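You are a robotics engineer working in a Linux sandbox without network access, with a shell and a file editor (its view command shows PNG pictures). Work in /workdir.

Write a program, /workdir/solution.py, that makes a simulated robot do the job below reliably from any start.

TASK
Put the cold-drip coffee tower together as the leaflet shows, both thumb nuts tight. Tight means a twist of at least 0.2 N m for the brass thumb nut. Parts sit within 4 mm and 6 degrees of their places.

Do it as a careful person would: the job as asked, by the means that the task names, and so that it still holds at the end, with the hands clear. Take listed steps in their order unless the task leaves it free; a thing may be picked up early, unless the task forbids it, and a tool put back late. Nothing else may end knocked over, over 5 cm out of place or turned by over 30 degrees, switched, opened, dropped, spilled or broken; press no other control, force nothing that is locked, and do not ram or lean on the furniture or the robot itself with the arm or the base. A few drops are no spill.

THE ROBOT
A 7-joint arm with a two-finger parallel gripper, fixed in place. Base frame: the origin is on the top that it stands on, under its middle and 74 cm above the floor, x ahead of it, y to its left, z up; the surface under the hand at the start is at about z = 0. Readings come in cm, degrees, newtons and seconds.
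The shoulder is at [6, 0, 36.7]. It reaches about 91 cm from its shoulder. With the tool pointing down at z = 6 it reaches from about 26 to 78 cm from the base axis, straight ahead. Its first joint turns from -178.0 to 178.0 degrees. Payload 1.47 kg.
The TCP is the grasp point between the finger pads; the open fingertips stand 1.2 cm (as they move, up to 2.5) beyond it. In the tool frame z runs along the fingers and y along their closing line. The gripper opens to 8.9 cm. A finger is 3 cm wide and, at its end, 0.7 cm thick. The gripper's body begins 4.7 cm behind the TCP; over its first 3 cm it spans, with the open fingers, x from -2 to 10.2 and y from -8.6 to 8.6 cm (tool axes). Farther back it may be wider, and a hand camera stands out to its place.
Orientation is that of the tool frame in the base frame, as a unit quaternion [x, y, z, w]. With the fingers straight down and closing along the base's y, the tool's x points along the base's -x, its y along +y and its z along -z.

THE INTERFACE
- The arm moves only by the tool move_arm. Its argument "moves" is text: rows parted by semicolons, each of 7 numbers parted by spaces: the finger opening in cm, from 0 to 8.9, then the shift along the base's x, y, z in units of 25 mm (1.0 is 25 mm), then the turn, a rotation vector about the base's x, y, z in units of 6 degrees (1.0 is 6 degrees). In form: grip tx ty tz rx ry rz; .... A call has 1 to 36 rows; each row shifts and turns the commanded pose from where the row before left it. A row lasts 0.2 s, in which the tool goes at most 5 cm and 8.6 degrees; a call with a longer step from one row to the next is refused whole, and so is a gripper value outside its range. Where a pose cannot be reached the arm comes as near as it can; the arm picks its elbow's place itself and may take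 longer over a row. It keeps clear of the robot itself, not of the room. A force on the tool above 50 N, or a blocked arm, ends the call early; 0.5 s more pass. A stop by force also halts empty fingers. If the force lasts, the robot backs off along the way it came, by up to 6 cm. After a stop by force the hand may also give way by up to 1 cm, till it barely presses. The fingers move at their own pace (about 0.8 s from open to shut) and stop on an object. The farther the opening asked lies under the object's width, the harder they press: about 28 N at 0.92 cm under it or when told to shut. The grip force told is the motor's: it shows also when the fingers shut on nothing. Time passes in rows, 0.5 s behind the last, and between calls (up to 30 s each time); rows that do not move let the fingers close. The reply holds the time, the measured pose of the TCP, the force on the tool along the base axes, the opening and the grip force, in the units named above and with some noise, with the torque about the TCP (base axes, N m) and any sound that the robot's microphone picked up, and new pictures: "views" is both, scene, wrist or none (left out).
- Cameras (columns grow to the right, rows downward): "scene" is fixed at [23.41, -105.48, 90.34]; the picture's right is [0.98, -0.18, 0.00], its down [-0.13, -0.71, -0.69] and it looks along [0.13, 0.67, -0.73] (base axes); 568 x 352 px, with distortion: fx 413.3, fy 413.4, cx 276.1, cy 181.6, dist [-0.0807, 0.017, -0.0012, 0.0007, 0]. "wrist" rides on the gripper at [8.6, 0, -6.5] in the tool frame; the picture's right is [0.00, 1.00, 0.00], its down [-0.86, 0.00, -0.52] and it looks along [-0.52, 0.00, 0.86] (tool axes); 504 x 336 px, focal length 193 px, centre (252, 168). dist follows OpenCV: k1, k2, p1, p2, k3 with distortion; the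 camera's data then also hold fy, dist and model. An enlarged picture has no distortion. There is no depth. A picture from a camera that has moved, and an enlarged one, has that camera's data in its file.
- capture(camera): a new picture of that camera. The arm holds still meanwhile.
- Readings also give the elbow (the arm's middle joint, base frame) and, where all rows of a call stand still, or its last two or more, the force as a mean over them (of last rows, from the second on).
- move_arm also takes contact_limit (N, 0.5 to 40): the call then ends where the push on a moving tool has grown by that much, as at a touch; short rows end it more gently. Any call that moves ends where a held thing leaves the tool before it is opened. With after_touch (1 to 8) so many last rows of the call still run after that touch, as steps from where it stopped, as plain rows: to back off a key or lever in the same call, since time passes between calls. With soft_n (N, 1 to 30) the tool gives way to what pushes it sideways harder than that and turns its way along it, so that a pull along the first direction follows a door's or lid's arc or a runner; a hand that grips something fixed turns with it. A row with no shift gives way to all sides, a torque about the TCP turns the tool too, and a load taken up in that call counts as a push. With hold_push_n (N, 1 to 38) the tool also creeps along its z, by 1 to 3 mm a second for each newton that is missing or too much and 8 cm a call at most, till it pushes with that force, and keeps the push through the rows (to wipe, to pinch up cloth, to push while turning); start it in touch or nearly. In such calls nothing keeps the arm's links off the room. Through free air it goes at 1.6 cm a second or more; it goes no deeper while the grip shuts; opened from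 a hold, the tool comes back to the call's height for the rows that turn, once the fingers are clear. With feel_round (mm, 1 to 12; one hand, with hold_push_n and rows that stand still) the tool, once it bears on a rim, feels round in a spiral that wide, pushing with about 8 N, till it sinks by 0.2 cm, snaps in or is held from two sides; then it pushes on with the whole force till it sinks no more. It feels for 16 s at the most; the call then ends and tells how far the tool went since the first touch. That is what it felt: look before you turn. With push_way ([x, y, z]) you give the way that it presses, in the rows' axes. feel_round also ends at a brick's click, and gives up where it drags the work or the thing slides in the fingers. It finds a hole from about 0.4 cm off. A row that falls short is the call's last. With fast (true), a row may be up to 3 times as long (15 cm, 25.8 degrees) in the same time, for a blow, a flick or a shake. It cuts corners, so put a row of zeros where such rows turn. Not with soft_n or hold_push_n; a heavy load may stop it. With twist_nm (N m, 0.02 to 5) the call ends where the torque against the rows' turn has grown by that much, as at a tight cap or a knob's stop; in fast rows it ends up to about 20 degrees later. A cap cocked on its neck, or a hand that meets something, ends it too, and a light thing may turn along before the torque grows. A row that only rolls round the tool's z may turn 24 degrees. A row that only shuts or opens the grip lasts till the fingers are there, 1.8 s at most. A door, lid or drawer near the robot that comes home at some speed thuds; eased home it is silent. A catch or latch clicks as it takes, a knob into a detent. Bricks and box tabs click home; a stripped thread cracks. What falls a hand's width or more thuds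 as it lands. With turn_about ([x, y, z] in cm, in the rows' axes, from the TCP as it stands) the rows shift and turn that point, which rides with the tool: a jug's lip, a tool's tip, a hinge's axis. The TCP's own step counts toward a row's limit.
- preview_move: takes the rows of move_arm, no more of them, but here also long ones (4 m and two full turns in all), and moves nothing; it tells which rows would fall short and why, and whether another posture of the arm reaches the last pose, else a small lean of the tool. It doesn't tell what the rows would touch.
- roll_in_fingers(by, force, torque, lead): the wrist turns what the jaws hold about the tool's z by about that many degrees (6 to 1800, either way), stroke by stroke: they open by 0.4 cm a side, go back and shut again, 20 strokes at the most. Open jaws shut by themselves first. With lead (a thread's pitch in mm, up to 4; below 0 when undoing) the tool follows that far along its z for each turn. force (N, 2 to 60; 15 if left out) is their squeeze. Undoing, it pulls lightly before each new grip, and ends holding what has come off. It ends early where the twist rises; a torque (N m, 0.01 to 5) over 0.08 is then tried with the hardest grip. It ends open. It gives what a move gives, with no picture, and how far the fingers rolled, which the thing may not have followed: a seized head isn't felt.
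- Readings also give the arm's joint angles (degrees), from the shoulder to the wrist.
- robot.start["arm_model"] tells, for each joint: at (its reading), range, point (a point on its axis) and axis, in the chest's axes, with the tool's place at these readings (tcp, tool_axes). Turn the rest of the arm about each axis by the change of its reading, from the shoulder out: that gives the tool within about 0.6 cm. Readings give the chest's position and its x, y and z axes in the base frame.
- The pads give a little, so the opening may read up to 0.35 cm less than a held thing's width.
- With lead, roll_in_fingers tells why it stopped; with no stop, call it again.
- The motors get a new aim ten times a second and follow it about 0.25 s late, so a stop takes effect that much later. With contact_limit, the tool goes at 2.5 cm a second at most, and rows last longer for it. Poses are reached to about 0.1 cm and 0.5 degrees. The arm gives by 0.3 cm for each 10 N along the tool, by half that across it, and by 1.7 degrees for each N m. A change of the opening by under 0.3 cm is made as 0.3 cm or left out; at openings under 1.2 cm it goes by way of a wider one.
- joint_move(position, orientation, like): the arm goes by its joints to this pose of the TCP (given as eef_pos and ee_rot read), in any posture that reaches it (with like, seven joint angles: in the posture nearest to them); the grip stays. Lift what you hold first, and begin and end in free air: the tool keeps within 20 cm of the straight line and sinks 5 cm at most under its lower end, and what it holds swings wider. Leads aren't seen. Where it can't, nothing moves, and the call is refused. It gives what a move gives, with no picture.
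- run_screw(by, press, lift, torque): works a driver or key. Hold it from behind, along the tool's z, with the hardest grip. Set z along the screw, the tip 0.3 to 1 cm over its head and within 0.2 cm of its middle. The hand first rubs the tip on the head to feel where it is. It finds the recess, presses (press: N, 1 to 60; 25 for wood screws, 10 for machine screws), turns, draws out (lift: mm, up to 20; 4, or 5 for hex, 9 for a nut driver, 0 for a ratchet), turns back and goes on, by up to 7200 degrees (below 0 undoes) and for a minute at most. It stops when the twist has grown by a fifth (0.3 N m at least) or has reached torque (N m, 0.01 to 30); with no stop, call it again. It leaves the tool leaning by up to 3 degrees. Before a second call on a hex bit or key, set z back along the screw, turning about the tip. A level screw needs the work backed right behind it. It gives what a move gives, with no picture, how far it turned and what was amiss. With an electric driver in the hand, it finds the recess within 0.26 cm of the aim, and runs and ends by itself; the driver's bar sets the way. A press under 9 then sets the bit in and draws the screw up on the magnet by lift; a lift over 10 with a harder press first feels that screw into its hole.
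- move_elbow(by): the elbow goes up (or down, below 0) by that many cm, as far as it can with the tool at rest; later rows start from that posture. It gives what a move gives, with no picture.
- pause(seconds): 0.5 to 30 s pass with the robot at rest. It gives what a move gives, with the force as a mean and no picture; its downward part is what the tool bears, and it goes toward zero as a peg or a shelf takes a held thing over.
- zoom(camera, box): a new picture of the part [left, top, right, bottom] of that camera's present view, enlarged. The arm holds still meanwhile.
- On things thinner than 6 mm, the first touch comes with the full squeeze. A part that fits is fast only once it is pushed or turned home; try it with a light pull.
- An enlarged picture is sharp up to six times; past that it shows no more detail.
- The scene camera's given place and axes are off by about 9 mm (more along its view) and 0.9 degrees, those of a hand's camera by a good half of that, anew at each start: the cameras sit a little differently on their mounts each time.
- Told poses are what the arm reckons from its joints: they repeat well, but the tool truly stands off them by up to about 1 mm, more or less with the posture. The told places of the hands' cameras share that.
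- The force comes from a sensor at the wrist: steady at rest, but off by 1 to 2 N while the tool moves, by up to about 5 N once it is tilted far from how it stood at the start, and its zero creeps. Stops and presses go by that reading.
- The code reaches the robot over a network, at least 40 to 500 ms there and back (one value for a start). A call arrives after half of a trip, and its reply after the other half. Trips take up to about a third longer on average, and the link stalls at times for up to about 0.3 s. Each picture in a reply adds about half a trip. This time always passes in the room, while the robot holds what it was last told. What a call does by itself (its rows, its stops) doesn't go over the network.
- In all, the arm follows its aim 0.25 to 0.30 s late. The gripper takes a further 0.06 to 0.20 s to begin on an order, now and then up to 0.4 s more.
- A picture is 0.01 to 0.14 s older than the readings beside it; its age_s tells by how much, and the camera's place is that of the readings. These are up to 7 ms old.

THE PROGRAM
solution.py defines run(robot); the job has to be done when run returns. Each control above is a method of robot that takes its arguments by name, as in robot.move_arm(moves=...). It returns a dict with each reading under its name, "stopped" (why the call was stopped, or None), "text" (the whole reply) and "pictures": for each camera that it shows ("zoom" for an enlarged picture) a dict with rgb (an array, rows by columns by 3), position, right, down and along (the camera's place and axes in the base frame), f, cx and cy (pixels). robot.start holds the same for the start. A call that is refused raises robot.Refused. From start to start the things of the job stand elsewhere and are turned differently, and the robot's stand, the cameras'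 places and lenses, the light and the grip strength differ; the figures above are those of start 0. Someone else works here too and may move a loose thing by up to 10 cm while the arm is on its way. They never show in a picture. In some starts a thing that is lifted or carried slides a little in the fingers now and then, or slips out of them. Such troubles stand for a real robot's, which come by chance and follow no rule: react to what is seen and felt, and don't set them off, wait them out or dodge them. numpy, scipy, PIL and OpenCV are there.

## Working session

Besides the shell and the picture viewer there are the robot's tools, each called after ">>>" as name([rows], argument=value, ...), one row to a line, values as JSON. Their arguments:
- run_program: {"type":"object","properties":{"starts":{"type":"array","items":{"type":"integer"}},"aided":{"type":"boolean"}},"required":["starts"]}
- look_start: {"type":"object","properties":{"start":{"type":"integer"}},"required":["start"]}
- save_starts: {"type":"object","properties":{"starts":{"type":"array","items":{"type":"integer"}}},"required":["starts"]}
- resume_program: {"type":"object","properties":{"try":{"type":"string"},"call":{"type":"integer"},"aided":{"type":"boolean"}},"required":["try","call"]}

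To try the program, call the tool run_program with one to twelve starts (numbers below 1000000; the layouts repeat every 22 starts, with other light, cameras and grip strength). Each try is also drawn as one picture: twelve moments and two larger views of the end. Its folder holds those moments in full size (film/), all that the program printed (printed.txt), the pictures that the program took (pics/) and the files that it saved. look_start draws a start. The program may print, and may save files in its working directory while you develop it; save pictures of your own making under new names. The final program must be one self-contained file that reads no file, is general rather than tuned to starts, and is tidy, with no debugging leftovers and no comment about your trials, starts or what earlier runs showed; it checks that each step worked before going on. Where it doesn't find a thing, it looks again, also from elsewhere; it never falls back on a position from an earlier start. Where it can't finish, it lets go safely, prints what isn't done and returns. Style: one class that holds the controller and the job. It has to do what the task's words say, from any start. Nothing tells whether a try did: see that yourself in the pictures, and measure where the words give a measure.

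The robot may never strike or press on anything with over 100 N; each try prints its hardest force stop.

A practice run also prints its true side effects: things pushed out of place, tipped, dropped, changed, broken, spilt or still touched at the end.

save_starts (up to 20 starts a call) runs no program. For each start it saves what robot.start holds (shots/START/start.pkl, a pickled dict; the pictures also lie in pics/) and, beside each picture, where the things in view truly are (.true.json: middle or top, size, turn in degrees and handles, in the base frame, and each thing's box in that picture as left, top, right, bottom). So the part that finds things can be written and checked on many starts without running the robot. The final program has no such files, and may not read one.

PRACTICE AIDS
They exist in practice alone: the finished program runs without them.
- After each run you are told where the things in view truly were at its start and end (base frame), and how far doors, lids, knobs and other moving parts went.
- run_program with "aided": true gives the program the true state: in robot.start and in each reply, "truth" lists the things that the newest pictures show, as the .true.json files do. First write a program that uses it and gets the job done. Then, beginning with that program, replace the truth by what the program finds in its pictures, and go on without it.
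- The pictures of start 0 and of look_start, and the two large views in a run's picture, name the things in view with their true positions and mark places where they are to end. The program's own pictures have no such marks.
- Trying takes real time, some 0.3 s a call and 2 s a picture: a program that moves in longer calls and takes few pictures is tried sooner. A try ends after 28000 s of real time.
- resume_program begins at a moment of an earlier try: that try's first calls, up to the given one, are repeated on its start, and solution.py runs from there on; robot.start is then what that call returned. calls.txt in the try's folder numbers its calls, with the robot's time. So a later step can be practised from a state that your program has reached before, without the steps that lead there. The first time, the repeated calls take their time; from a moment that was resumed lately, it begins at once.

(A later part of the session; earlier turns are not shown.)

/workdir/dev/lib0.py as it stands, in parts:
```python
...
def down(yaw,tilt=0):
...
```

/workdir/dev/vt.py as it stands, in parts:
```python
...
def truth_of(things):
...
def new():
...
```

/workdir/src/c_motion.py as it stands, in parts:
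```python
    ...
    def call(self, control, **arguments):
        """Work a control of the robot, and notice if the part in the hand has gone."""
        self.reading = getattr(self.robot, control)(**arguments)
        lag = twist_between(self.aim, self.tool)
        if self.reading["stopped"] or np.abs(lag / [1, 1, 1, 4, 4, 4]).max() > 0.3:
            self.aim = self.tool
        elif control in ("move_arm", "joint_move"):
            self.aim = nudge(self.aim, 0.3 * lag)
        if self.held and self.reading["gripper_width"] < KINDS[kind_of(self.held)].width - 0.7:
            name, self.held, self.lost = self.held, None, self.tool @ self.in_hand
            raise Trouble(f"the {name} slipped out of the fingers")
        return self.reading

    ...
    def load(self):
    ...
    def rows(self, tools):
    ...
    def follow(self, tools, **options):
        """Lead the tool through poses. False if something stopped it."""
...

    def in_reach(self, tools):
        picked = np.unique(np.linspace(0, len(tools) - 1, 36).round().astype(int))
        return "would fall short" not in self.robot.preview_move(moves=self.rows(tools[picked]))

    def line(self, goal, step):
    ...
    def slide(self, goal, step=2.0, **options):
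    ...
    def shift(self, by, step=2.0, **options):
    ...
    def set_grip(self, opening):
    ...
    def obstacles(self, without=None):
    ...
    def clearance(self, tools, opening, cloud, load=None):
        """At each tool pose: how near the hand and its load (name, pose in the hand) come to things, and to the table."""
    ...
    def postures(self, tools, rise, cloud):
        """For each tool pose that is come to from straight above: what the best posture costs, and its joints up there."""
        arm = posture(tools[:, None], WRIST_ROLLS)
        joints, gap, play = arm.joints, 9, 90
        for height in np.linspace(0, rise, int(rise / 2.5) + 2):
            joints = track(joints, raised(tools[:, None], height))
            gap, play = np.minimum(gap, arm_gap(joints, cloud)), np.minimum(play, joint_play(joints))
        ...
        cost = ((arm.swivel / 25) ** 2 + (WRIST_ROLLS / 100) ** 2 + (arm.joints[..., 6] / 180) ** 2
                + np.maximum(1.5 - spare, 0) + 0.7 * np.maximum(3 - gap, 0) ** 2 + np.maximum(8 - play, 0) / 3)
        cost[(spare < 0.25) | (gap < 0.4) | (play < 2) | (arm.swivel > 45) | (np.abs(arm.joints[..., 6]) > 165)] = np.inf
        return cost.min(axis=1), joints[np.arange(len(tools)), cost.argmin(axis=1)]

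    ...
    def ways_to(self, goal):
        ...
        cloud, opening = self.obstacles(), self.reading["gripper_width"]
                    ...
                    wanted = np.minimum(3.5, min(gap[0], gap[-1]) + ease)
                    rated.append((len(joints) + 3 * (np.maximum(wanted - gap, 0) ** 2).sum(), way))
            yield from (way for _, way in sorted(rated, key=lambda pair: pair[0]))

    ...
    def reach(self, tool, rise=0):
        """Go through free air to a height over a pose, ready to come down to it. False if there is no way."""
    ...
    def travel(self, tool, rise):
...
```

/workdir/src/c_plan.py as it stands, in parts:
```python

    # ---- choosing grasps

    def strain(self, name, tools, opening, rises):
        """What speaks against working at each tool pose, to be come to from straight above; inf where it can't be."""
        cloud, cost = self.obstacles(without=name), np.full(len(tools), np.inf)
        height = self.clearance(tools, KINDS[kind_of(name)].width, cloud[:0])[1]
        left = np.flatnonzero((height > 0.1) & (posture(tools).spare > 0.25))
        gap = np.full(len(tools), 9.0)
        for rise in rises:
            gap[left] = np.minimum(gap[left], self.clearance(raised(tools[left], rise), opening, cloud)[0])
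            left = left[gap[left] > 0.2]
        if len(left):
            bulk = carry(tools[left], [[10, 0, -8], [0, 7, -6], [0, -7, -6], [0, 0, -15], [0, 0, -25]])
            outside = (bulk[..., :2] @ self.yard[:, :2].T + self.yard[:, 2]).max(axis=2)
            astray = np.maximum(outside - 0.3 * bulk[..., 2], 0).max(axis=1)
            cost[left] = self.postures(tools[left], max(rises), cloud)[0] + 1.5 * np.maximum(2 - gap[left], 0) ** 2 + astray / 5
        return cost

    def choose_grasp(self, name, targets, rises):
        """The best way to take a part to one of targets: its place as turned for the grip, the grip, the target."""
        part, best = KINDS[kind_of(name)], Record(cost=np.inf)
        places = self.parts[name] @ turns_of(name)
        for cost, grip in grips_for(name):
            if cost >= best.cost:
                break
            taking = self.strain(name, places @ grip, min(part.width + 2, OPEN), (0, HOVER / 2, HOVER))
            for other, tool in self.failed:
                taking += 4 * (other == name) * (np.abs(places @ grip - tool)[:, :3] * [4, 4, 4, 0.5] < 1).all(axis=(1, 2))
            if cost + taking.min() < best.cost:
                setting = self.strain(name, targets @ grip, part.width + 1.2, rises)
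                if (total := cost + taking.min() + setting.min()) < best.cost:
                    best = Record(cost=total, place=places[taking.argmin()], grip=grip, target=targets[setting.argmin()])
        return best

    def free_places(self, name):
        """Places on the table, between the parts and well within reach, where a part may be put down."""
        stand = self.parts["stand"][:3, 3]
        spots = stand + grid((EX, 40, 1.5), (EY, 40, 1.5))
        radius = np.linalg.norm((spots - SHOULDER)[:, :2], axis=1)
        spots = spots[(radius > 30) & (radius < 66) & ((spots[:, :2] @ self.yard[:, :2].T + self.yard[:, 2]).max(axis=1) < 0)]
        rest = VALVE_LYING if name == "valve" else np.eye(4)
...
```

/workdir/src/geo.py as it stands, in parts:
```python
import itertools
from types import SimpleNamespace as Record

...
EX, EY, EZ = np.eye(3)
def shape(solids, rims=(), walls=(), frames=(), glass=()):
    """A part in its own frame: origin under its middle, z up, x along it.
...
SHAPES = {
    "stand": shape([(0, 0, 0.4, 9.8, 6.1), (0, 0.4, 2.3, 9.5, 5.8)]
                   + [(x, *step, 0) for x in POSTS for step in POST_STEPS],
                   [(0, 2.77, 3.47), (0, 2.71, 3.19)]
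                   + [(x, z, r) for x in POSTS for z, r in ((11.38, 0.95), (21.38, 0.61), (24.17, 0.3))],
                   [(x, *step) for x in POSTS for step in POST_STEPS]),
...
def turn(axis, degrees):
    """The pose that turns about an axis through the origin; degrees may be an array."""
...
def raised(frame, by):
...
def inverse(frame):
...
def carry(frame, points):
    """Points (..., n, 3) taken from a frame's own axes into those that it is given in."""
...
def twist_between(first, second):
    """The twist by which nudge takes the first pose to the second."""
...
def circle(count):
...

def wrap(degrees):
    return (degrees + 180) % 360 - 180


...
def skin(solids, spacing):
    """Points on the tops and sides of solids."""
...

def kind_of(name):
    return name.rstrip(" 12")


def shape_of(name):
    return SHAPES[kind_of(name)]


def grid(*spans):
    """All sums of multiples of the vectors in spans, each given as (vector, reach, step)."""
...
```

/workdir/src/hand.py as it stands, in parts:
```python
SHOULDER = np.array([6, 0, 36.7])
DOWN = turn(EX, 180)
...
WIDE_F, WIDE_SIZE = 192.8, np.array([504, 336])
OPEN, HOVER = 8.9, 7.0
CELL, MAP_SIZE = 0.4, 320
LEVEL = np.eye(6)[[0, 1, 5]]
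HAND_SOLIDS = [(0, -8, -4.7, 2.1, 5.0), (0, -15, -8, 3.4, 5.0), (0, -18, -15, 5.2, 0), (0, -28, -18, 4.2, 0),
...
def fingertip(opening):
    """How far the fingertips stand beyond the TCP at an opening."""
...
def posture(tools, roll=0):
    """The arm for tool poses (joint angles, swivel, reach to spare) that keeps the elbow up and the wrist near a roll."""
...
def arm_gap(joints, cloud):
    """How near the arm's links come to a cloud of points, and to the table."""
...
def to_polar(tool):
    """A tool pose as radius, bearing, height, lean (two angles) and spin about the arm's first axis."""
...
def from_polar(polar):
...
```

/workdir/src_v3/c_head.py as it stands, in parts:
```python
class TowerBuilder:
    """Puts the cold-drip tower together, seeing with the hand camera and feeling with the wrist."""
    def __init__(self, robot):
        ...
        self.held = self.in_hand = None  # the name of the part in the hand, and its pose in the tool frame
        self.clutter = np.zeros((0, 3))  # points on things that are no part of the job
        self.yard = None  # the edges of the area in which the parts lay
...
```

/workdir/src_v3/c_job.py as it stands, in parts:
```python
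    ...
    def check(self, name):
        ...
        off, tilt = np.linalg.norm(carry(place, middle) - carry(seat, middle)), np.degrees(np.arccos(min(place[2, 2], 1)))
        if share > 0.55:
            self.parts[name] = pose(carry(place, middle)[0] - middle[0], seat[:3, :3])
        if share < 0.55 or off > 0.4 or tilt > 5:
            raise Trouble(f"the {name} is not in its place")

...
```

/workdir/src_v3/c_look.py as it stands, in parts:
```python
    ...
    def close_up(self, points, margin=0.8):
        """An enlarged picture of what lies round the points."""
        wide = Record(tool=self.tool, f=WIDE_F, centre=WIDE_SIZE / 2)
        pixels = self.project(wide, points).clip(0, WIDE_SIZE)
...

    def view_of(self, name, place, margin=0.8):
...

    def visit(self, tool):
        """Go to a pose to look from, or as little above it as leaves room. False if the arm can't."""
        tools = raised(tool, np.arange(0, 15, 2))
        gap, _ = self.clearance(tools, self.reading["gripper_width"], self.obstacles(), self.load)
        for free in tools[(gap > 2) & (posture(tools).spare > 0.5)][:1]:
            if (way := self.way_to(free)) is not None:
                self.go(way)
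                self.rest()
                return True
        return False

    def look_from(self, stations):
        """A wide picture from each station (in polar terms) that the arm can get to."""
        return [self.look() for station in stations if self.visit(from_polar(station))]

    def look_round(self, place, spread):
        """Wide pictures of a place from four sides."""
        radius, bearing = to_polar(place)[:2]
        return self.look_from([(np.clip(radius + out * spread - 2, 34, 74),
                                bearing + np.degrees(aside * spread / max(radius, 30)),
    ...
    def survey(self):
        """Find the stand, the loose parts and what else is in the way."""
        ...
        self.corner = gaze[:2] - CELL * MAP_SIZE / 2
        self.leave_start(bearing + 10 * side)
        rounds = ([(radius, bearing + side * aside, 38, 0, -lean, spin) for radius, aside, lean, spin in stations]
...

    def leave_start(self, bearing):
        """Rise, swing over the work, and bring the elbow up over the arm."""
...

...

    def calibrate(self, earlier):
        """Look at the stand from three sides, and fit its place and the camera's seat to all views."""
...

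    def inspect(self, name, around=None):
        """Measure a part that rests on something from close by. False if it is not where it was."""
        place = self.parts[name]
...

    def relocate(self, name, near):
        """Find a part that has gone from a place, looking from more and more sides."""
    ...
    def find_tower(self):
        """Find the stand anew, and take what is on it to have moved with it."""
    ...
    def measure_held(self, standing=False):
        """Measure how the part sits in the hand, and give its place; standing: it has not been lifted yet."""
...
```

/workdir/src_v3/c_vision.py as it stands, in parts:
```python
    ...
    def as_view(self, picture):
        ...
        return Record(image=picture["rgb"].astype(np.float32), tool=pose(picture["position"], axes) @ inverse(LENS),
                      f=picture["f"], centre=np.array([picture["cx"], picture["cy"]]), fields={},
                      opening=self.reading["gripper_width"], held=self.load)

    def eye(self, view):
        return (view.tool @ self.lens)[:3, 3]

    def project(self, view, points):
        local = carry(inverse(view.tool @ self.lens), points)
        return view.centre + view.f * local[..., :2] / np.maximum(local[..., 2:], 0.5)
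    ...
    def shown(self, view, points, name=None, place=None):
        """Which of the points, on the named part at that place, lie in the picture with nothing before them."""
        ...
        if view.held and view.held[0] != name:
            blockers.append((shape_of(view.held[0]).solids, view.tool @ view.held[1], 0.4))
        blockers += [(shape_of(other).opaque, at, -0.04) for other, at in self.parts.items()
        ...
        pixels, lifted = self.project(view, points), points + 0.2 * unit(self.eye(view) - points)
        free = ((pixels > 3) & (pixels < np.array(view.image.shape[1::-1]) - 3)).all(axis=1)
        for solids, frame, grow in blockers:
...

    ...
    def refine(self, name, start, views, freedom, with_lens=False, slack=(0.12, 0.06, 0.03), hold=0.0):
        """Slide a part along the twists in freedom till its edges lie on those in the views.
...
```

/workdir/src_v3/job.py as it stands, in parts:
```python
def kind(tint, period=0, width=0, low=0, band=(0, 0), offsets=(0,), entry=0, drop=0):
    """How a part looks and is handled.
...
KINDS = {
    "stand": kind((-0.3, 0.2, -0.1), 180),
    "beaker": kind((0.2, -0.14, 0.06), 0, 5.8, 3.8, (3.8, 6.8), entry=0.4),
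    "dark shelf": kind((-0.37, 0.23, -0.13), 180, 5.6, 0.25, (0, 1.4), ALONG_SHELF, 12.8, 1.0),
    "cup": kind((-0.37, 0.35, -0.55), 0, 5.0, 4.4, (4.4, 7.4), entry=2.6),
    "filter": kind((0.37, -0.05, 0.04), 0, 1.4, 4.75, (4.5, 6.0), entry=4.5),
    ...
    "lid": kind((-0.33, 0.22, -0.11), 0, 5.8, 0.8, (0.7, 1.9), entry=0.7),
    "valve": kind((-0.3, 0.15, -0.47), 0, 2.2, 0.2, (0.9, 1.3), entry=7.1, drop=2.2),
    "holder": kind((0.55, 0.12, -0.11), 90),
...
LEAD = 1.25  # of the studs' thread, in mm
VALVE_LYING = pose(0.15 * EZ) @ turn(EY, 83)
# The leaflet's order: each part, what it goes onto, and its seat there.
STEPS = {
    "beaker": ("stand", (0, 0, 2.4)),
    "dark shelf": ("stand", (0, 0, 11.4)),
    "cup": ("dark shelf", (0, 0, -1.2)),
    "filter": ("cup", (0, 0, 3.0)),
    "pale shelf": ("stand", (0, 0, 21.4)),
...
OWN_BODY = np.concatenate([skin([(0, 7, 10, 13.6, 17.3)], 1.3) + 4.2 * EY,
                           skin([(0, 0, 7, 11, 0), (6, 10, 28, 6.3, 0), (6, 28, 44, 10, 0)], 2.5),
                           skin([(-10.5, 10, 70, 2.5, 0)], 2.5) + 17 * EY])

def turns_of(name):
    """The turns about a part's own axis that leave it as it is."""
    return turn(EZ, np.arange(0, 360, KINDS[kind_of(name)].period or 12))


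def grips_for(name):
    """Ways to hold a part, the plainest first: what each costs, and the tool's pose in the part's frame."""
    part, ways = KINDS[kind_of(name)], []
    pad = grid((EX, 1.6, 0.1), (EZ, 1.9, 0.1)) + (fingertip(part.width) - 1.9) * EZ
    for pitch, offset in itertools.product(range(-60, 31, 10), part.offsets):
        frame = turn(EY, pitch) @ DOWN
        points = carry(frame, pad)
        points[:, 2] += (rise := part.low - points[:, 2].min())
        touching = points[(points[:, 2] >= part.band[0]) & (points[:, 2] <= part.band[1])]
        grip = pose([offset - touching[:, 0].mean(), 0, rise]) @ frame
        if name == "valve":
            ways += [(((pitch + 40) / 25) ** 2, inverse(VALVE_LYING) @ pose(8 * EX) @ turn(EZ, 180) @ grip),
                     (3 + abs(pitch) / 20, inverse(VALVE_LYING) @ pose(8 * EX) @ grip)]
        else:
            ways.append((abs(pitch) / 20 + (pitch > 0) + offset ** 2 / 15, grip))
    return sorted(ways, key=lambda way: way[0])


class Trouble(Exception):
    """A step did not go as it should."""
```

View /workdir/v/a.png

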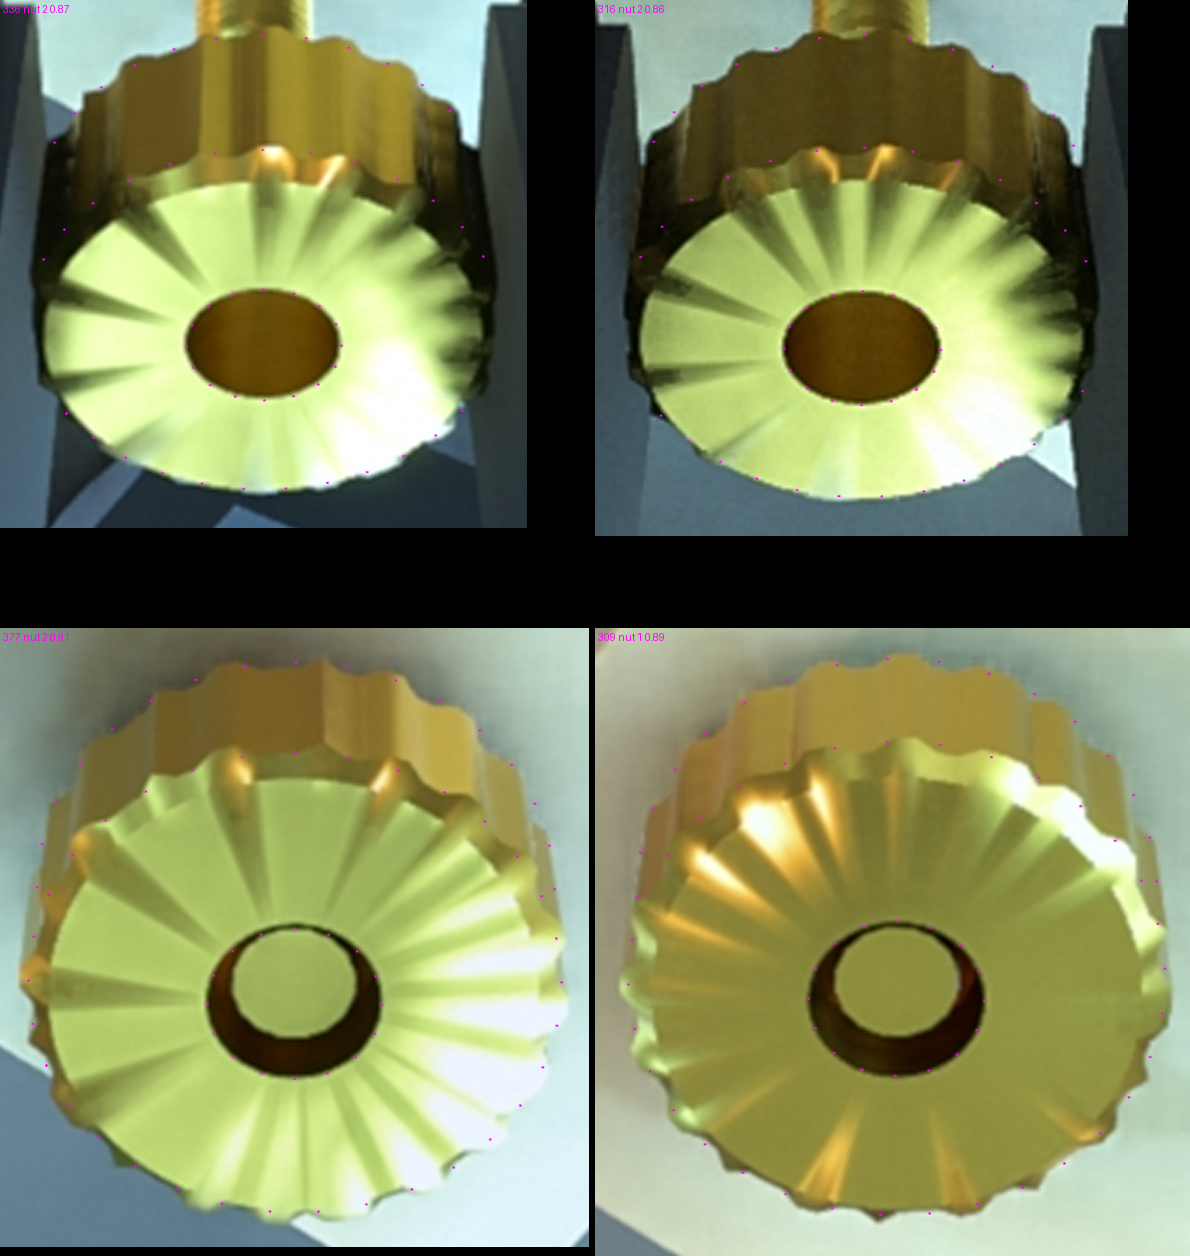

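```bash
cd /workdir && python3 - <<'E'
p='src/job.py'; s=open(p).read()
a=s.index('def turns_of(name):'); b=s.index('class Trouble')
s=s[:a]+'''def turns_of(name):
    """The turns about a part's own axis that leave it as it is."""
    return turn(EZ, np.arange(0, 360, kind_of(name).period or 12))


def rises_of(name):
    """Heights over its seat through which a part is lowered."""
    part = kind_of(name)
    return np.unique([part.drop, *np.arange(part.drop, part.entry, 3), part.entry + 2])


def pinch(width, low, band, pitch):
    """The tool's pose, leaning by pitch, whose pads reach down to low and bear evenly on a band of heights at x = 0."""
    frame = turn(EY, pitch) @ DOWN
    pad = carry(frame, grid((EX, 1.6, 0.1), (EZ, 1.9, 0.1)) + (fingertip(width) - 1.9) * EZ)
    rise = low - pad[:, 2].min()
    return pose([-pad[(pad[:, 2] + rise >= band[0]) & (pad[:, 2] + rise <= band[1]), 0].mean(), 0, rise]) @ frame


@functools.cache
def grips_for(name):
    """Ways to hold a part, the plainest first: what each costs, its width, and the tool's pose in the part's frame."""
    part, grips = kind_of(name), []
    for pitch in range(-60, 31, 10):
        if name == "valve":
            for cost, width, low, along in VALVE_HOLDS:
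                hold = pinch(width, low, (0.9, 1.3) if width > 1 else (0.3, 0.8), pitch)
                grips += [Record(cost=cost + awkward, width=width,
                                 pose=inverse(VALVE_LYING) @ pose(along * EX) @ turn(EZ, facing) @ hold)
                          for facing, awkward in ((180, ((pitch + 40) / 25) ** 2), (0, 3 + abs(pitch) / 20))]
        else:
            grips += [Record(cost=abs(pitch) / 20 + (pitch > 0) + offset ** 2 / 15, width=part.width,
                             pose=pose(offset * EX) @ pinch(part.width, part.low, part.band, pitch))
                      for offset in part.offsets]
    return sorted(grips, key=lambda grip: grip.cost)


'''+s[b:]
s=s.replace('''# The leaflet's order''','''# Where the lying valve can be held, by its knob or its needle: cost, width, the pads' lowest point, distance from the tip.
VALVE_HOLDS = ((0, 2.2, 0.2, 8), (3, 2.2, 0.55, 8), (6, 0.46, 0.15, 5), (7, 0.46, 0.15, 3.6), (9, 0.46, 0.15, 2.4))
# The leaflet's order''')
s=s.replace('''def turns_of(name):''','''def kind_of(name):
    return KINDS[name.rstrip(" 12")]


def turns_of(name):''')
s=s.replace('''"valve": kind((-0.3, 0.15, -0.47), 0, 2.2, 0.2, (0.9, 1.3), entry=7.1, drop=2.2),''','''"valve": kind((-0.3, 0.15, -0.47), entry=7.1, drop=2.2),''')
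open(p,'w').write(s)

p='src/geo.py'; s=open(p).read()
s=s.replace('''def kind_of(name):
    return name.rstrip(" 12")


def shape_of(name):
    return SHAPES[kind_of(name)]''','''def shape_of(name):
    return SHAPES[name.rstrip(" 12")]''').replace('import itertools\n','import functools\nimport itertools\n')
open(p,'w').write(s)

import glob
for p in glob.glob('src/c_*.py'):
    s=open(p).read(); s=s.replace('KINDS[kind_of(name)]','kind_of(name)').replace('KINDS[kind_of(self.held)]','kind_of(self.held)'); open(p,'w').write(s)

p='src/c_head.py'; s=open(p).read()
s=s.replace('''        self.clutter =''','''        self.width = 0  # of the part in the hand, between the pads
        self.clutter =''')
open(p,'w').write(s)

p='src/c_motion.py'; s=open(p).read()
s=s.replace('''self.reading["gripper_width"] < kind_of(self.held).width - 0.7:''','''self.reading["gripper_width"] < max(self.width - 0.7, 0.05):''')
s=s.replace('''    def in_reach(self, tools):
        picked = np.unique(np.linspace(0, len(tools) - 1, 36).round().astype(int))
        return "would fall short" not in self.robot.preview_move(moves=self.rows(tools[picked]))
''','''    def can_follow(self, tools):
        """Whether the arm reaches these poses one after the other without a link touching anything."""
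        joints = np.array(list(itertools.accumulate(tools, track, initial=self.joints)))
        return (arm_gap(joints, self.obstacles()).min() > 0.1
                and "would fall short" not in self.robot.preview_move(moves=self.rows(tools)))
''')
s=s.replace('''                + np.maximum(1.5 - spare, 0) + 0.7 * np.maximum(3 - gap, 0) ** 2 + np.maximum(8 - play, 0) / 3)
        cost[(spare < 0.25) | (gap < 0.4) | (play < 2) | (arm.swivel > 45) | (np.abs(arm.joints[..., 6]) > 165)] = np.inf
''','''                + lack(spare, 1.5) + 50 * lack(spare, 0.3) + 0.7 * lack(gap, 3) ** 2 + 15 * lack(gap, 0.8) + lack(play, 10) / 2)
        cost[(spare < 0.05) | (gap < 0.2) | (play < 1) | (arm.swivel > 45)] = np.inf
''')
s=s.replace('''3 * (np.maximum(wanted - gap, 0) ** 2).sum()''','''3 * (lack(gap, wanted) ** 2).sum()''')
open(p,'w').write(s)
p='src/geo.py'; s=open(p).read()
s=s.replace('''def wrap(degrees):
    return (degrees + 180) % 360 - 180
''','''def lack(value, wanted):
    return np.maximum(wanted - value, 0)
''')
open(p,'w').write(s)

p='src/c_vision.py'; s=open(p).read()
s=s.replace('''f=picture["f"], centre=np.array([picture["cx"], picture["cy"]]), fields={},
                      opening=self.reading["gripper_width"], held=self.load)
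''','''f=picture["f"], centre=np.array([picture["cx"], picture["cy"]]), fields={},
                      size=np.array(picture["rgb"].shape[1::-1]), opening=self.reading["gripper_width"], held=self.load)

    def foresee(self, tool):
        """The view, without its image, that the camera would have with the hand at a pose."""
        return Record(tool=tool, f=WIDE_F, centre=WIDE_SIZE / 2, size=WIDE_SIZE, opening=self.reading["gripper_width"],
                      held=self.load)
''')
s=s.replace('np.array(view.image.shape[1::-1]) - 3','view.size - 3').replace('view.tool @ view.held[1], 0.4))','view.tool @ view.held[1], 0.25))')
open(p,'w').write(s)

p='src/c_look.py'; s=open(p).read()
s=s.replace('''wide = Record(tool=self.tool, f=WIDE_F, centre=WIDE_SIZE / 2)''','''wide = self.foresee(self.tool)''')
a=s.index('    def visit(self'); b=s.index('    def look_from(')
s=s[:a]+'''    def visit(self, tool):
        """Go to a pose to look from, or as little above it as leaves room. False if the arm can't."""
        tools = raised(tool, np.arange(0, 15, 2))
        gap = np.minimum(*self.clearance(tools, self.reading["gripper_width"], self.obstacles(), self.load))
        arrived = any(self.reach(free) for free in tools[(gap > 2) & (posture(tools).spare > 0.5)][:2])
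        self.rest()
        return arrived

    def stations_for(self, point, tool):
        """Poses beside the tool's, or else upright over a point, from which the camera has a free view of that point."""
        radius, bearing, height = to_polar(pose(point))[:3]
        for over in [tool, *from_polar([(radius, bearing, height + 9, 0, 0, spin) for spin in (0, 90, -90)])]:
            ahead, aside = over[:3, :2].T * [1, 1, 0]
            for station in pose([-6 * ahead, 10 * aside, -10 * aside]) @ over:
                if self.shown(self.foresee(station), point + 0.3 * EZ + circle(6)).all():
                    yield station
                    break

'''+s[b:]
a=s.index('    def leave_start('); b=s.index('    def calibrate(')
s=s[:a]+'''    def leave_start(self):
        """Rise over whatever may stand about, and unwind the wrist."""
        radius, bearing, height, _, _, spin = to_polar(self.tool)
        spin = (spin + self.joints[6] + 180) % 360 - 180 - self.joints[6]
        for share in (1, 0.5, 0):
            self.slide(from_polar([radius, bearing, max(height, 40), 0, 0, share * spin]))

'''+s[b:]
s=s.replace('self.leave_start(bearing + 10 * side)','self.leave_start()')
s=s.replace('''        """Measure a part that rests on something from close by. False if it is not where it was."""''','''        """Measure a part that rests on something from close by, and give the view. None if it is not where it was."""''')
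s=s.replace('''        if share > 0.55:
            self.parts[name] = fitted
        return share > 0.55
''','''        if share < 0.55:
            return None
        self.parts[name] = fitted
        return view
''')
open(p,'w').write(s)

open('src/c_plan.py','w').write('''
    # ---- choosing grasps

    def strain(self, name, tools, width, opening, rises):
        """What speaks against working at each tool pose, to be come to from straight above; inf where it can't be."""
        cloud, cost = self.obstacles(without=name), np.full(len(tools), np.inf)
        height = np.minimum(*(self.clearance(tools, gape, cloud[:0])[1] for gape in (width, opening)))
        left, gap = np.flatnonzero((height > 0) & (posture(tools).spare > 0.05)), np.full(len(tools), 9.0)
        for rise in rises:
            gap[left] = np.minimum(gap[left], self.clearance(raised(tools[left], rise), opening, cloud)[0])
            left = left[gap[left] > -0.05]
        if len(left):
            bulk = carry(tools[left], [[10, 0, -8], [0, 7, -6], [0, -7, -6], [0, 0, -15], [0, 0, -25]])
            astray = lack(0.3 * bulk[..., 2], self.outside(bulk)).max(axis=1)
            cost[left] = (self.postures(tools[left], max(rises), cloud)[0] + astray / 5 + 100 * lack(height[left], 0.12)
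                          + 1.5 * lack(gap[left], 2) ** 2 + 60 * lack(gap[left], 0.3))
        return cost

    def outside(self, points):
        """How far points lie outside of the area in which the parts were found."""
        return (points[..., :2] @ self.yard[:, :2].T + self.yard[:, 2]).max(axis=-1)

    def choose_grasp(self, name, targets, rises):
        """The best way to take a part to one of targets: its cost, the grip, and the tool's pose for taking it."""
        best, places = Record(cost=np.inf), self.parts[name] @ turns_of(name)
        for grip in grips_for(name):
            if grip.cost >= best.cost:
                break
            tools = places @ grip.pose
            taking = grip.cost + self.strain(name, tools, grip.width, grip.width + 0.9, (0, HOVER / 2, HOVER))
            for tool in self.failed:
                taking += 4 * (np.abs(tools - tool)[:, :3] * [4, 4, 4, 0.5] < 1).all(axis=(1, 2))
            if taking.min() < best.cost:
                cost = taking.min() + self.strain(name, targets @ grip.pose, grip.width, grip.width + 1.2, rises).min()
                if cost < best.cost:
                    best = Record(cost=cost, grip=grip, tool=tools[taking.argmin()])
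        return best

    def choose_place(self, places, rises):
        """Of places for the held part, the one that suits its grip best."""
        cost = self.strain(self.held, places @ inverse(self.in_hand), self.width, self.width + 1.2, rises)
        if not np.isfinite(cost.min()):
            raise Trouble(f"the {self.held} can't be set down as it is held")
        return places[cost.argmin()]

    def free_places(self, name, near):
        """Places on the table, between the parts and well within reach, where a part may be put down."""
        spots = self.parts["stand"][:3, 3] * [1, 1, 0] + grid((EX, 44, 2), (EY, 44, 2))
        radius = np.linalg.norm((spots - SHOULDER)[:, :2], axis=1)
        spots = spots[(radius > 30) & (radius < 66) & (self.outside(spots) < 0)]
        rest = VALVE_LYING if name == "valve" else np.eye(4)
        body = carry(rest, skin(shape_of(name).solids, 1.5)) * [1, 1, 0]
        centre = (body.max(axis=0) + body.min(axis=0)) / 2
        places = (pose(spots)[:, None] @ turn(EZ, np.arange(0, 360, 15)) @ pose(-centre)).reshape(-1, 4, 4)
        feet = carry(places, body[ConvexHull(body[:, :2]).vertices if kind_of(name).period else slice(None)])
        cloud = np.concatenate([self.obstacles(without=name), OWN_BODY])
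        room = cKDTree(cloud[:, :2]).query(feet[..., :2], distance_upper_bound=7)[0].min(axis=1).clip(0, 7)
        room -= 2 * lack(1, self.outside(feet).max(axis=1)) + np.linalg.norm((places - near)[:, :2, 3], axis=1) / 30
        return places[np.argsort(-room)[:180:2]] @ rest
'''.replace("body[ConvexHull(body[:, :2]).vertices if kind_of(name).period else slice(None)]","np.unique(body.round(1), axis=0)"))

open('src/c_job.py','w').write('''
    # ---- handling

    def take(self, name, plan):
        """Pick a part up as planned. False if it has moved meanwhile or is not got at, so that a new plan is needed."""
        width, before = plan.grip.width, self.parts[name]
        room = self.clearance(raised(plan.tool, np.arange(0, HOVER)), width + 0.9, self.obstacles(without=name))[0].min()
        opening = width + np.clip(2 * room - 0.3, 0.9, 2)
        self.failed.append(plan.tool)
        self.set_grip(min(opening, self.grip))
        if not self.reach(plan.tool, HOVER):
            return False
        self.set_grip(opening)
        if not (above := self.inspect(name)):
            self.relocate(name, before)
            return False
        seen, moved = self.parts[name], twist_between(before, self.parts[name])
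        if np.linalg.norm(moved[:3]) > min(room, 0.7) + 0.15 or np.linalg.norm(moved[3:]) > 5:
            self.failed.pop()
            return False
        tool = seen @ inverse(before) @ plan.tool
        if not self.can_follow(self.line(tool, 1.0)):
            return False
        self.slide(raised(tool, HOVER - 0.5))
        arrived = self.slide(tool, 0.5, contact_limit=5)
        beside = self.inspect(name)
        if not (arrived and beside and np.linalg.norm((self.parts[name] - seen)[:3, 3]) < 0.4):
            self.slide(raised(tool, HOVER))
            return False
        place, _ = self.refine(name, self.parts[name], [above, beside], np.r_[self.freedom(name, seen), [UPWARD]], hold=0.3)
        self.set_grip(width - 1.2)
        if not max(width - 0.55, 0.05) < self.reading["gripper_width"] < width + 0.35:
            self.set_grip(opening)
            self.shift(HOVER * EZ)
            return False
        self.failed.pop()
        place = place @ inverse(seen) @ tool @ inverse(plan.grip.pose)
        self.held, self.width, self.in_hand = name, width, inverse(self.tool) @ place
        del self.parts[name]
        self.measure_held(standing=True)
        path = raised(self.aim, np.arange(0, HOVER + 0.1, 1))
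        gap = self.clearance(path, width, self.obstacles(), self.load)[0]
        blocked = np.flatnonzero(gap < min(gap[0] - 0.3, 0.5))
        self.follow(path[:max(blocked[0] - 1, 3)] if len(blocked) else path)
        return True

    def let_go(self, place):
        """Open the fingers and draw the hand up off the part, which stays at place."""
        name, self.held = self.held, None
        self.parts[name] = place
        self.set_grip(self.width + 1.2)
        self.shift(HOVER * EZ)

    def put_aside(self):
        """Set the held part on the table where there is room."""
        places = self.free_places(self.held, self.measure_held())
        place = self.choose_place(raised(places, 0.3), (0, HOVER))
        self.travel(place @ inverse(self.in_hand), HOVER)
        self.measure_held()
        self.slide(raised(place, 0.9) @ inverse(self.in_hand), 1.0)
        self.slide(raised(place, -0.5) @ inverse(self.in_hand), 0.2, contact_limit=4)
        self.let_go(raised(place, -0.3))

    def fetch(self, name, detours_only=False):
        """Pick a part up in a way that suits its seat, first moving it to where that can be done if need be."""
        patience = 12
        for _ in range(10):
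            plan = Record(cost=np.inf) if detours_only else self.choose_grasp(name, self.seats(name), rises_of(name))
            detour = self.plan_detour(name) if plan.cost > patience else plan
            direct = plan.cost <= detour.cost + patience / 2
            if not np.isfinite(min(plan.cost, detour.cost)):
                raise Trouble(f"there is no way to take the {name}")
            if self.take(name, plan if direct else detour):
                if direct or detours_only:
                    return
                self.put_aside()
                patience *= 3
        raise Trouble(f"the {name} could not be picked up")

    def plan_detour(self, name):
        return self.choose_grasp(name, self.free_places(name, self.parts[name]), (0, HOVER))

    def align(self, goal):
        """Bring the held part to a nearby pose as exactly as the arm's steps allow, and give its place."""
        for _ in range(5):
            place = self.measure_held()
            error = twist_between(place, goal)
            if np.abs(error[3:]).max() > 0.5:
                self.slide(goal @ inverse(self.in_hand), 1.0)
            elif np.abs(error[:3] / [1, 1, 3]).max() > 0.055:
                self.shift(error[:3], 1.0)
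            else:
                return place
        return self.measure_held()

    # ---- the job

    def seats(self, name):
        """The poses, all alike, that a part is to have in the tower."""
        base, offset = STEPS[name]
        return self.parts[base] @ pose(offset) @ turns_of(name)

    def sight_seat(self, name):
        """Carry the held part up to its seat, and measure from there what it goes onto."""
        for second_try in (False, True):
            if second_try:
                self.find_tower()
            mouth = raised(self.choose_place(self.seats(name), rises_of(name)), kind_of(name).entry)
            stations = self.stations_for(mouth[:3, 3], raised(mouth, 3) @ inverse(self.in_hand))
            if any(self.visit(station) and self.inspect(STEPS[name][0], mouth[:3, 3]) for station in stations):
                return
        raise Trouble(f"the seat of the {name} is not to be seen")

    def insert(self, name):
        """Lower the held part into its seat, trying a little to the sides where it catches."""
        part = kind_of(name)
        self.sight_seat(name)
        self.measure_held()
        target, height = self.choose_place(self.seats(name), rises_of(name)), part.entry + 0.6
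        self.travel(raised(target, part.drop) @ inverse(self.in_hand), part.entry + 2 - part.drop)
        self.slide(raised(target, height) @ inverse(self.in_hand), 1.0)
        for aside in [0 * EX, *(0.1 * circle(5)), *(0.2 * circle(7))]:
            above = self.align(pose(aside) @ raised(target, height))[2, 3] - target[2, 3] - part.drop
            top = self.tool[2, 3]
            self.shift(-(above + 0.15) * EZ, 0.15, contact_limit=3.5)
            short = above - (top - self.tool[2, 3])
            if short < np.clip((part.entry - part.drop) / 2, 0.3, 0.7):
                self.let_go(target)
                return
            height = part.drop + short + 0.6
            self.shift(0.6 * EZ)
        self.shift((part.entry + 2 - height) * EZ, 0.5)
        raise Trouble(f"the {name} does not go into its seat")

    def tighten(self, name):
        """Turn a nut that is on its stud down till it is tight."""
        nut, grip = kind_of(name), grips_for(name)[0].pose
        self.parts[name] = raised(self.parts[name], nut.drop)
        tools = self.parts[name] @ turns_of(name) @ grip
        tool = tools[self.strain(name, tools, nut.width, nut.width + 1.2, (0, 4)).argmin()]
        self.travel(tool, 4)
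        if not (self.inspect(name) and self.slide(pose(self.parts[name][:3, 3] + grip[:3, 3], tool[:3, :3]), 0.4, contact_limit=5)):
            self.slide(raised(tool, HOVER))
            raise Trouble(f"the fingers do not get round the {name}")
        for _ in range(5):
            tight = "torque" in str(self.call("roll_in_fingers", by=1080, torque=0.25, lead=LEAD)["stopped"])
            if tight:
                break
        self.call("roll_in_fingers", by=45, force=60, torque=0.4, lead=LEAD)
        self.parts[name] = raised(self.parts[name], -nut.drop)
        self.set_grip(nut.width + 1.2)
        self.shift(HOVER * EZ)
        if not tight:
            raise Trouble(f"the {name} does not get tight")

    def check(self, name):
        """Make sure that a part sits in its place, if need be by looking from other sides."""
        seat, middle = self.parts[name], np.array([[0, 0, shape_of(name).height / 2]])
        freedom = np.eye(6)[:6 if kind_of(name).period else 5]
        for station in [None, *self.stations_for(carry(seat, 2 * middle)[0], self.tool)][:4]:
            if station is None or self.visit(station):
                self.rest()
                place, share = self.refine(name, seat, [self.view_of(name, seat)], freedom, slack=(0.2, 0.12, 0.06, 0.03), hold=0.5)
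                if share > 0.55:
                    self.parts[name] = pose((carry(place, middle) - middle)[0], seat[:3, :3])
                    if np.linalg.norm((self.parts[name] - seat)[:3, 3]) < 0.4 and place[2, 2] > np.cos(np.radians(5)):
                        return
        raise Trouble(f"the {name} is not in its place")

    def fit(self, name):
        """Put one part in its place, trying again after each mishap."""
        for _ in range(6):
            try:
                if self.held:
                    self.put_aside()
                if name not in self.parts:
                    self.relocate(name, self.parts["stand"] if self.lost is None else self.lost)
                self.fetch(name)
                self.insert(name)
                if name.startswith("nut"):
                    self.tighten(name)
                self.check(name)
                return
            except Trouble as trouble:
                print(f"Trying again: {trouble}.")
        raise Trouble(f"the {name} could not be fitted")

    def gather(self):
        """Bring within easy reach any part to which the growing tower would bar the way."""
        loose, barred = dict(self.parts), []
        for name in STEPS:
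            if name in loose and self.plan_detour(name).cost > 15:
                barred.append(name)
            self.parts[name] = self.seats(name)[0]
        self.parts = loose
        for name in barred:
            if self.plan_detour(name).cost < 15:
                try:
                    self.fetch(name, detours_only=True)
                    self.put_aside()
                except Trouble as trouble:
                    print(f"Leaving the {name} for later: {trouble}.")

    def build(self):
        if not self.parts:
            self.survey()
            self.gather()
        for name in STEPS:
            if name not in self.done:
                self.fit(name)
                self.done.append(name)


def run(robot):
    TowerBuilder(robot).build()
''')
p='src/hand.py'; s=open(p).read()
s=s.replace("LEVEL = np.eye(6)[[0, 1, 5]]","LEVEL, UPWARD = np.eye(6)[[0, 1, 5]], np.eye(6)[2]")
open(p,'w').write(s)
E
cat > dev/t_plan.py <<'E'
import sys; sys.path.insert(0,'/workdir/dev')
from vt import *
_f=lambda a,d=0:'['+' '.join(f'{v:.{d}f}' for v in np.ravel(a))+']'
def setup(s):
    v=new(); th=json.load(open(f'/workdir/shots/{s}/pics/000_scene.true.json'))['things']; v.parts=truth_of(th)
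    if v.parts['valve'][2,2]<.2: v.parts['valve'][2,3]=0.15
    v.yard=ConvexHull(v.obstacles()[:,:2]).equations
    return v
def show(r): return f'{r.cost:.1f} '+(f'pick {_f(to_polar(r.tool))} w{r.grip.width} grip {_f(r.grip.pose[:3,3],1)}' if np.isfinite(r.cost) else '')
def aside(v,n,d):
    v.held,v.width,v.in_hand=n,d.grip.width,inverse(d.grip.pose); P=v.parts.pop(n); v.parts[n]=v.choose_place(v.free_places(n,P),(0,7)); v.held=None
if __name__=='__main__':
  for s in map(int,sys.argv[1:]):
    v=setup(s); out=[]; t0=time.time()
    loose=dict(v.parts); barred=[]
    for n in STEPS:
        if n in loose and (c:=v.plan_detour(n).cost)>15: barred.append((n,c))
        v.parts[n]=v.seats(n)[0]
    v.parts=loose; t1=time.time()
    for n,c in barred:
        d=v.plan_detour(n); out.append(f'  GATHER {n} later {c:.1f} now '+show(d))
        if d.cost<15: aside(v,n,d)
    for n in STEPS:
        if n not in v.parts: out.append('  no '+n); v.parts[n]=v.seats(n)[0]; continue
        for k in range(2):
            r=v.choose_grasp(n,v.seats(n),rises_of(n)); tag=''
            if r.cost>=12 and k==0:
                d=v.plan_detour(n)
                if r.cost>d.cost+6: tag=f'DETOUR({r.cost:.0f})'; r=d
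            if r.cost>7 or k or tag: out.append(f'  {n} {tag} '+show(r))
            if not tag: break
            aside(v,n,r)
        v.parts[n]=v.seats(n)[0]
    print('start',s,round(t1-t0),round(time.time()-t1),'s'+''.join('\n'+o for o in out),flush=True)
E
(timeout 560 python3 dev/t_plan.py 0 1 2 3 4 5 6 7 8 9 > /tmp/p1.txt 2>&1 &  timeout 560 python3 dev/t_plan.py 10 11 12 13 15 16 17 18 19 > /tmp/p2.txt 2>&1; wait); cat /tmp/p1.txt /tmp/p2.txt
```

```text
start 0 9 9 s
  GATHER valve later inf now 16.7 pick [79 -49 3 -9 -21 -55] w2.2 grip [-2.3 -0.0 8.4]
  valve  inf 
start 1 7 8 s
  beaker DETOUR(inf) 0.5 pick [74 25 6 -4 -9 -23] w5.8 grip [-0.1 0.0 6.2]
  beaker  1.0 pick [65 30 6 -0 -0 3] w5.8 grip [0.0 0.0 5.9]
start 2 7 7 s
start 3 9 7 s
  dark shelf  7.8 pick [68 18 3 5 -40 7] w5.6 grip [-6.8 0.0 2.9]
  cup  8.8 pick [83 26 7 -0 -50 -0] w5.0 grip [-0.4 0.0 7.1]
start 4 6 7 s
  beaker DETOUR(inf) 0.7 pick [74 -23 6 0 -10 2] w5.8 grip [-0.1 0.0 6.2]
  beaker  1.0 pick [59 -28 6 -0 0 -5] w5.8 grip [0.0 0.0 5.9]
start 5 7 8 s
  dark shelf  9.2 pick [80 -37 3 -17 -25 -33] w5.6 grip [6.3 0.0 2.9]
start 6 6 5 s
start 7 6 5 s
  dark shelf  7.8 pick [72 -29 3 30 -26 49] w5.6 grip [-6.8 0.0 2.9]
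start 8 7 6 s
  cup  7.4 pick [81 21 7 13 -58 13] w5.0 grip [-0.4 0.0 6.9]
start 9 5 6 s
  beaker DETOUR(inf) 2.2 pick [83 19 6 -2 -40 -3] w5.8 grip [-0.3 0.0 6.5]
  beaker  1.0 pick [53 15 6 -0 -0 21] w5.8 grip [0.0 0.0 5.9]
  cup  7.3 pick [76 29 7 -1 -10 -5] w5.0 grip [-0.1 0.0 6.9]
start 10 7 5 s
start 11 5 5 s
  cup  7.4 pick [76 28 7 -19 -57 -19] w5.0 grip [-0.4 0.0 6.9]
start 12 5 4 s
start 13 7 10 s
  GATHER valve later inf now inf 
  valve  inf 
start 15 8 6 s
  dark shelf  10.3 pick [72 2 3 38 -14 70] w5.6 grip [-6.8 0.0 2.9]
start 16 7 6 s
  beaker DETOUR(inf) 6.0 pick [84 26 6 5 -50 5] w5.8 grip [-0.3 0.0 6.4]
  beaker  1.0 pick [45 45 6 -0 -0 0] w5.8 grip [0.0 0.0 5.9]
start 17 10 13 s
  beaker DETOUR(inf) 1.0 pick [77 -27 6 0 -20 1] w5.8 grip [-0.2 0.0 6.3]
  beaker  1.0 pick [53 -38 6 -0 0 -19] w5.8 grip [0.0 0.0 5.9]
  valve  15.2 pick [26 69 3 40 12 89] w2.2 grip [-2.4 0.0 7.9]
start 18 6 7 s
start 19 5 6 s
```

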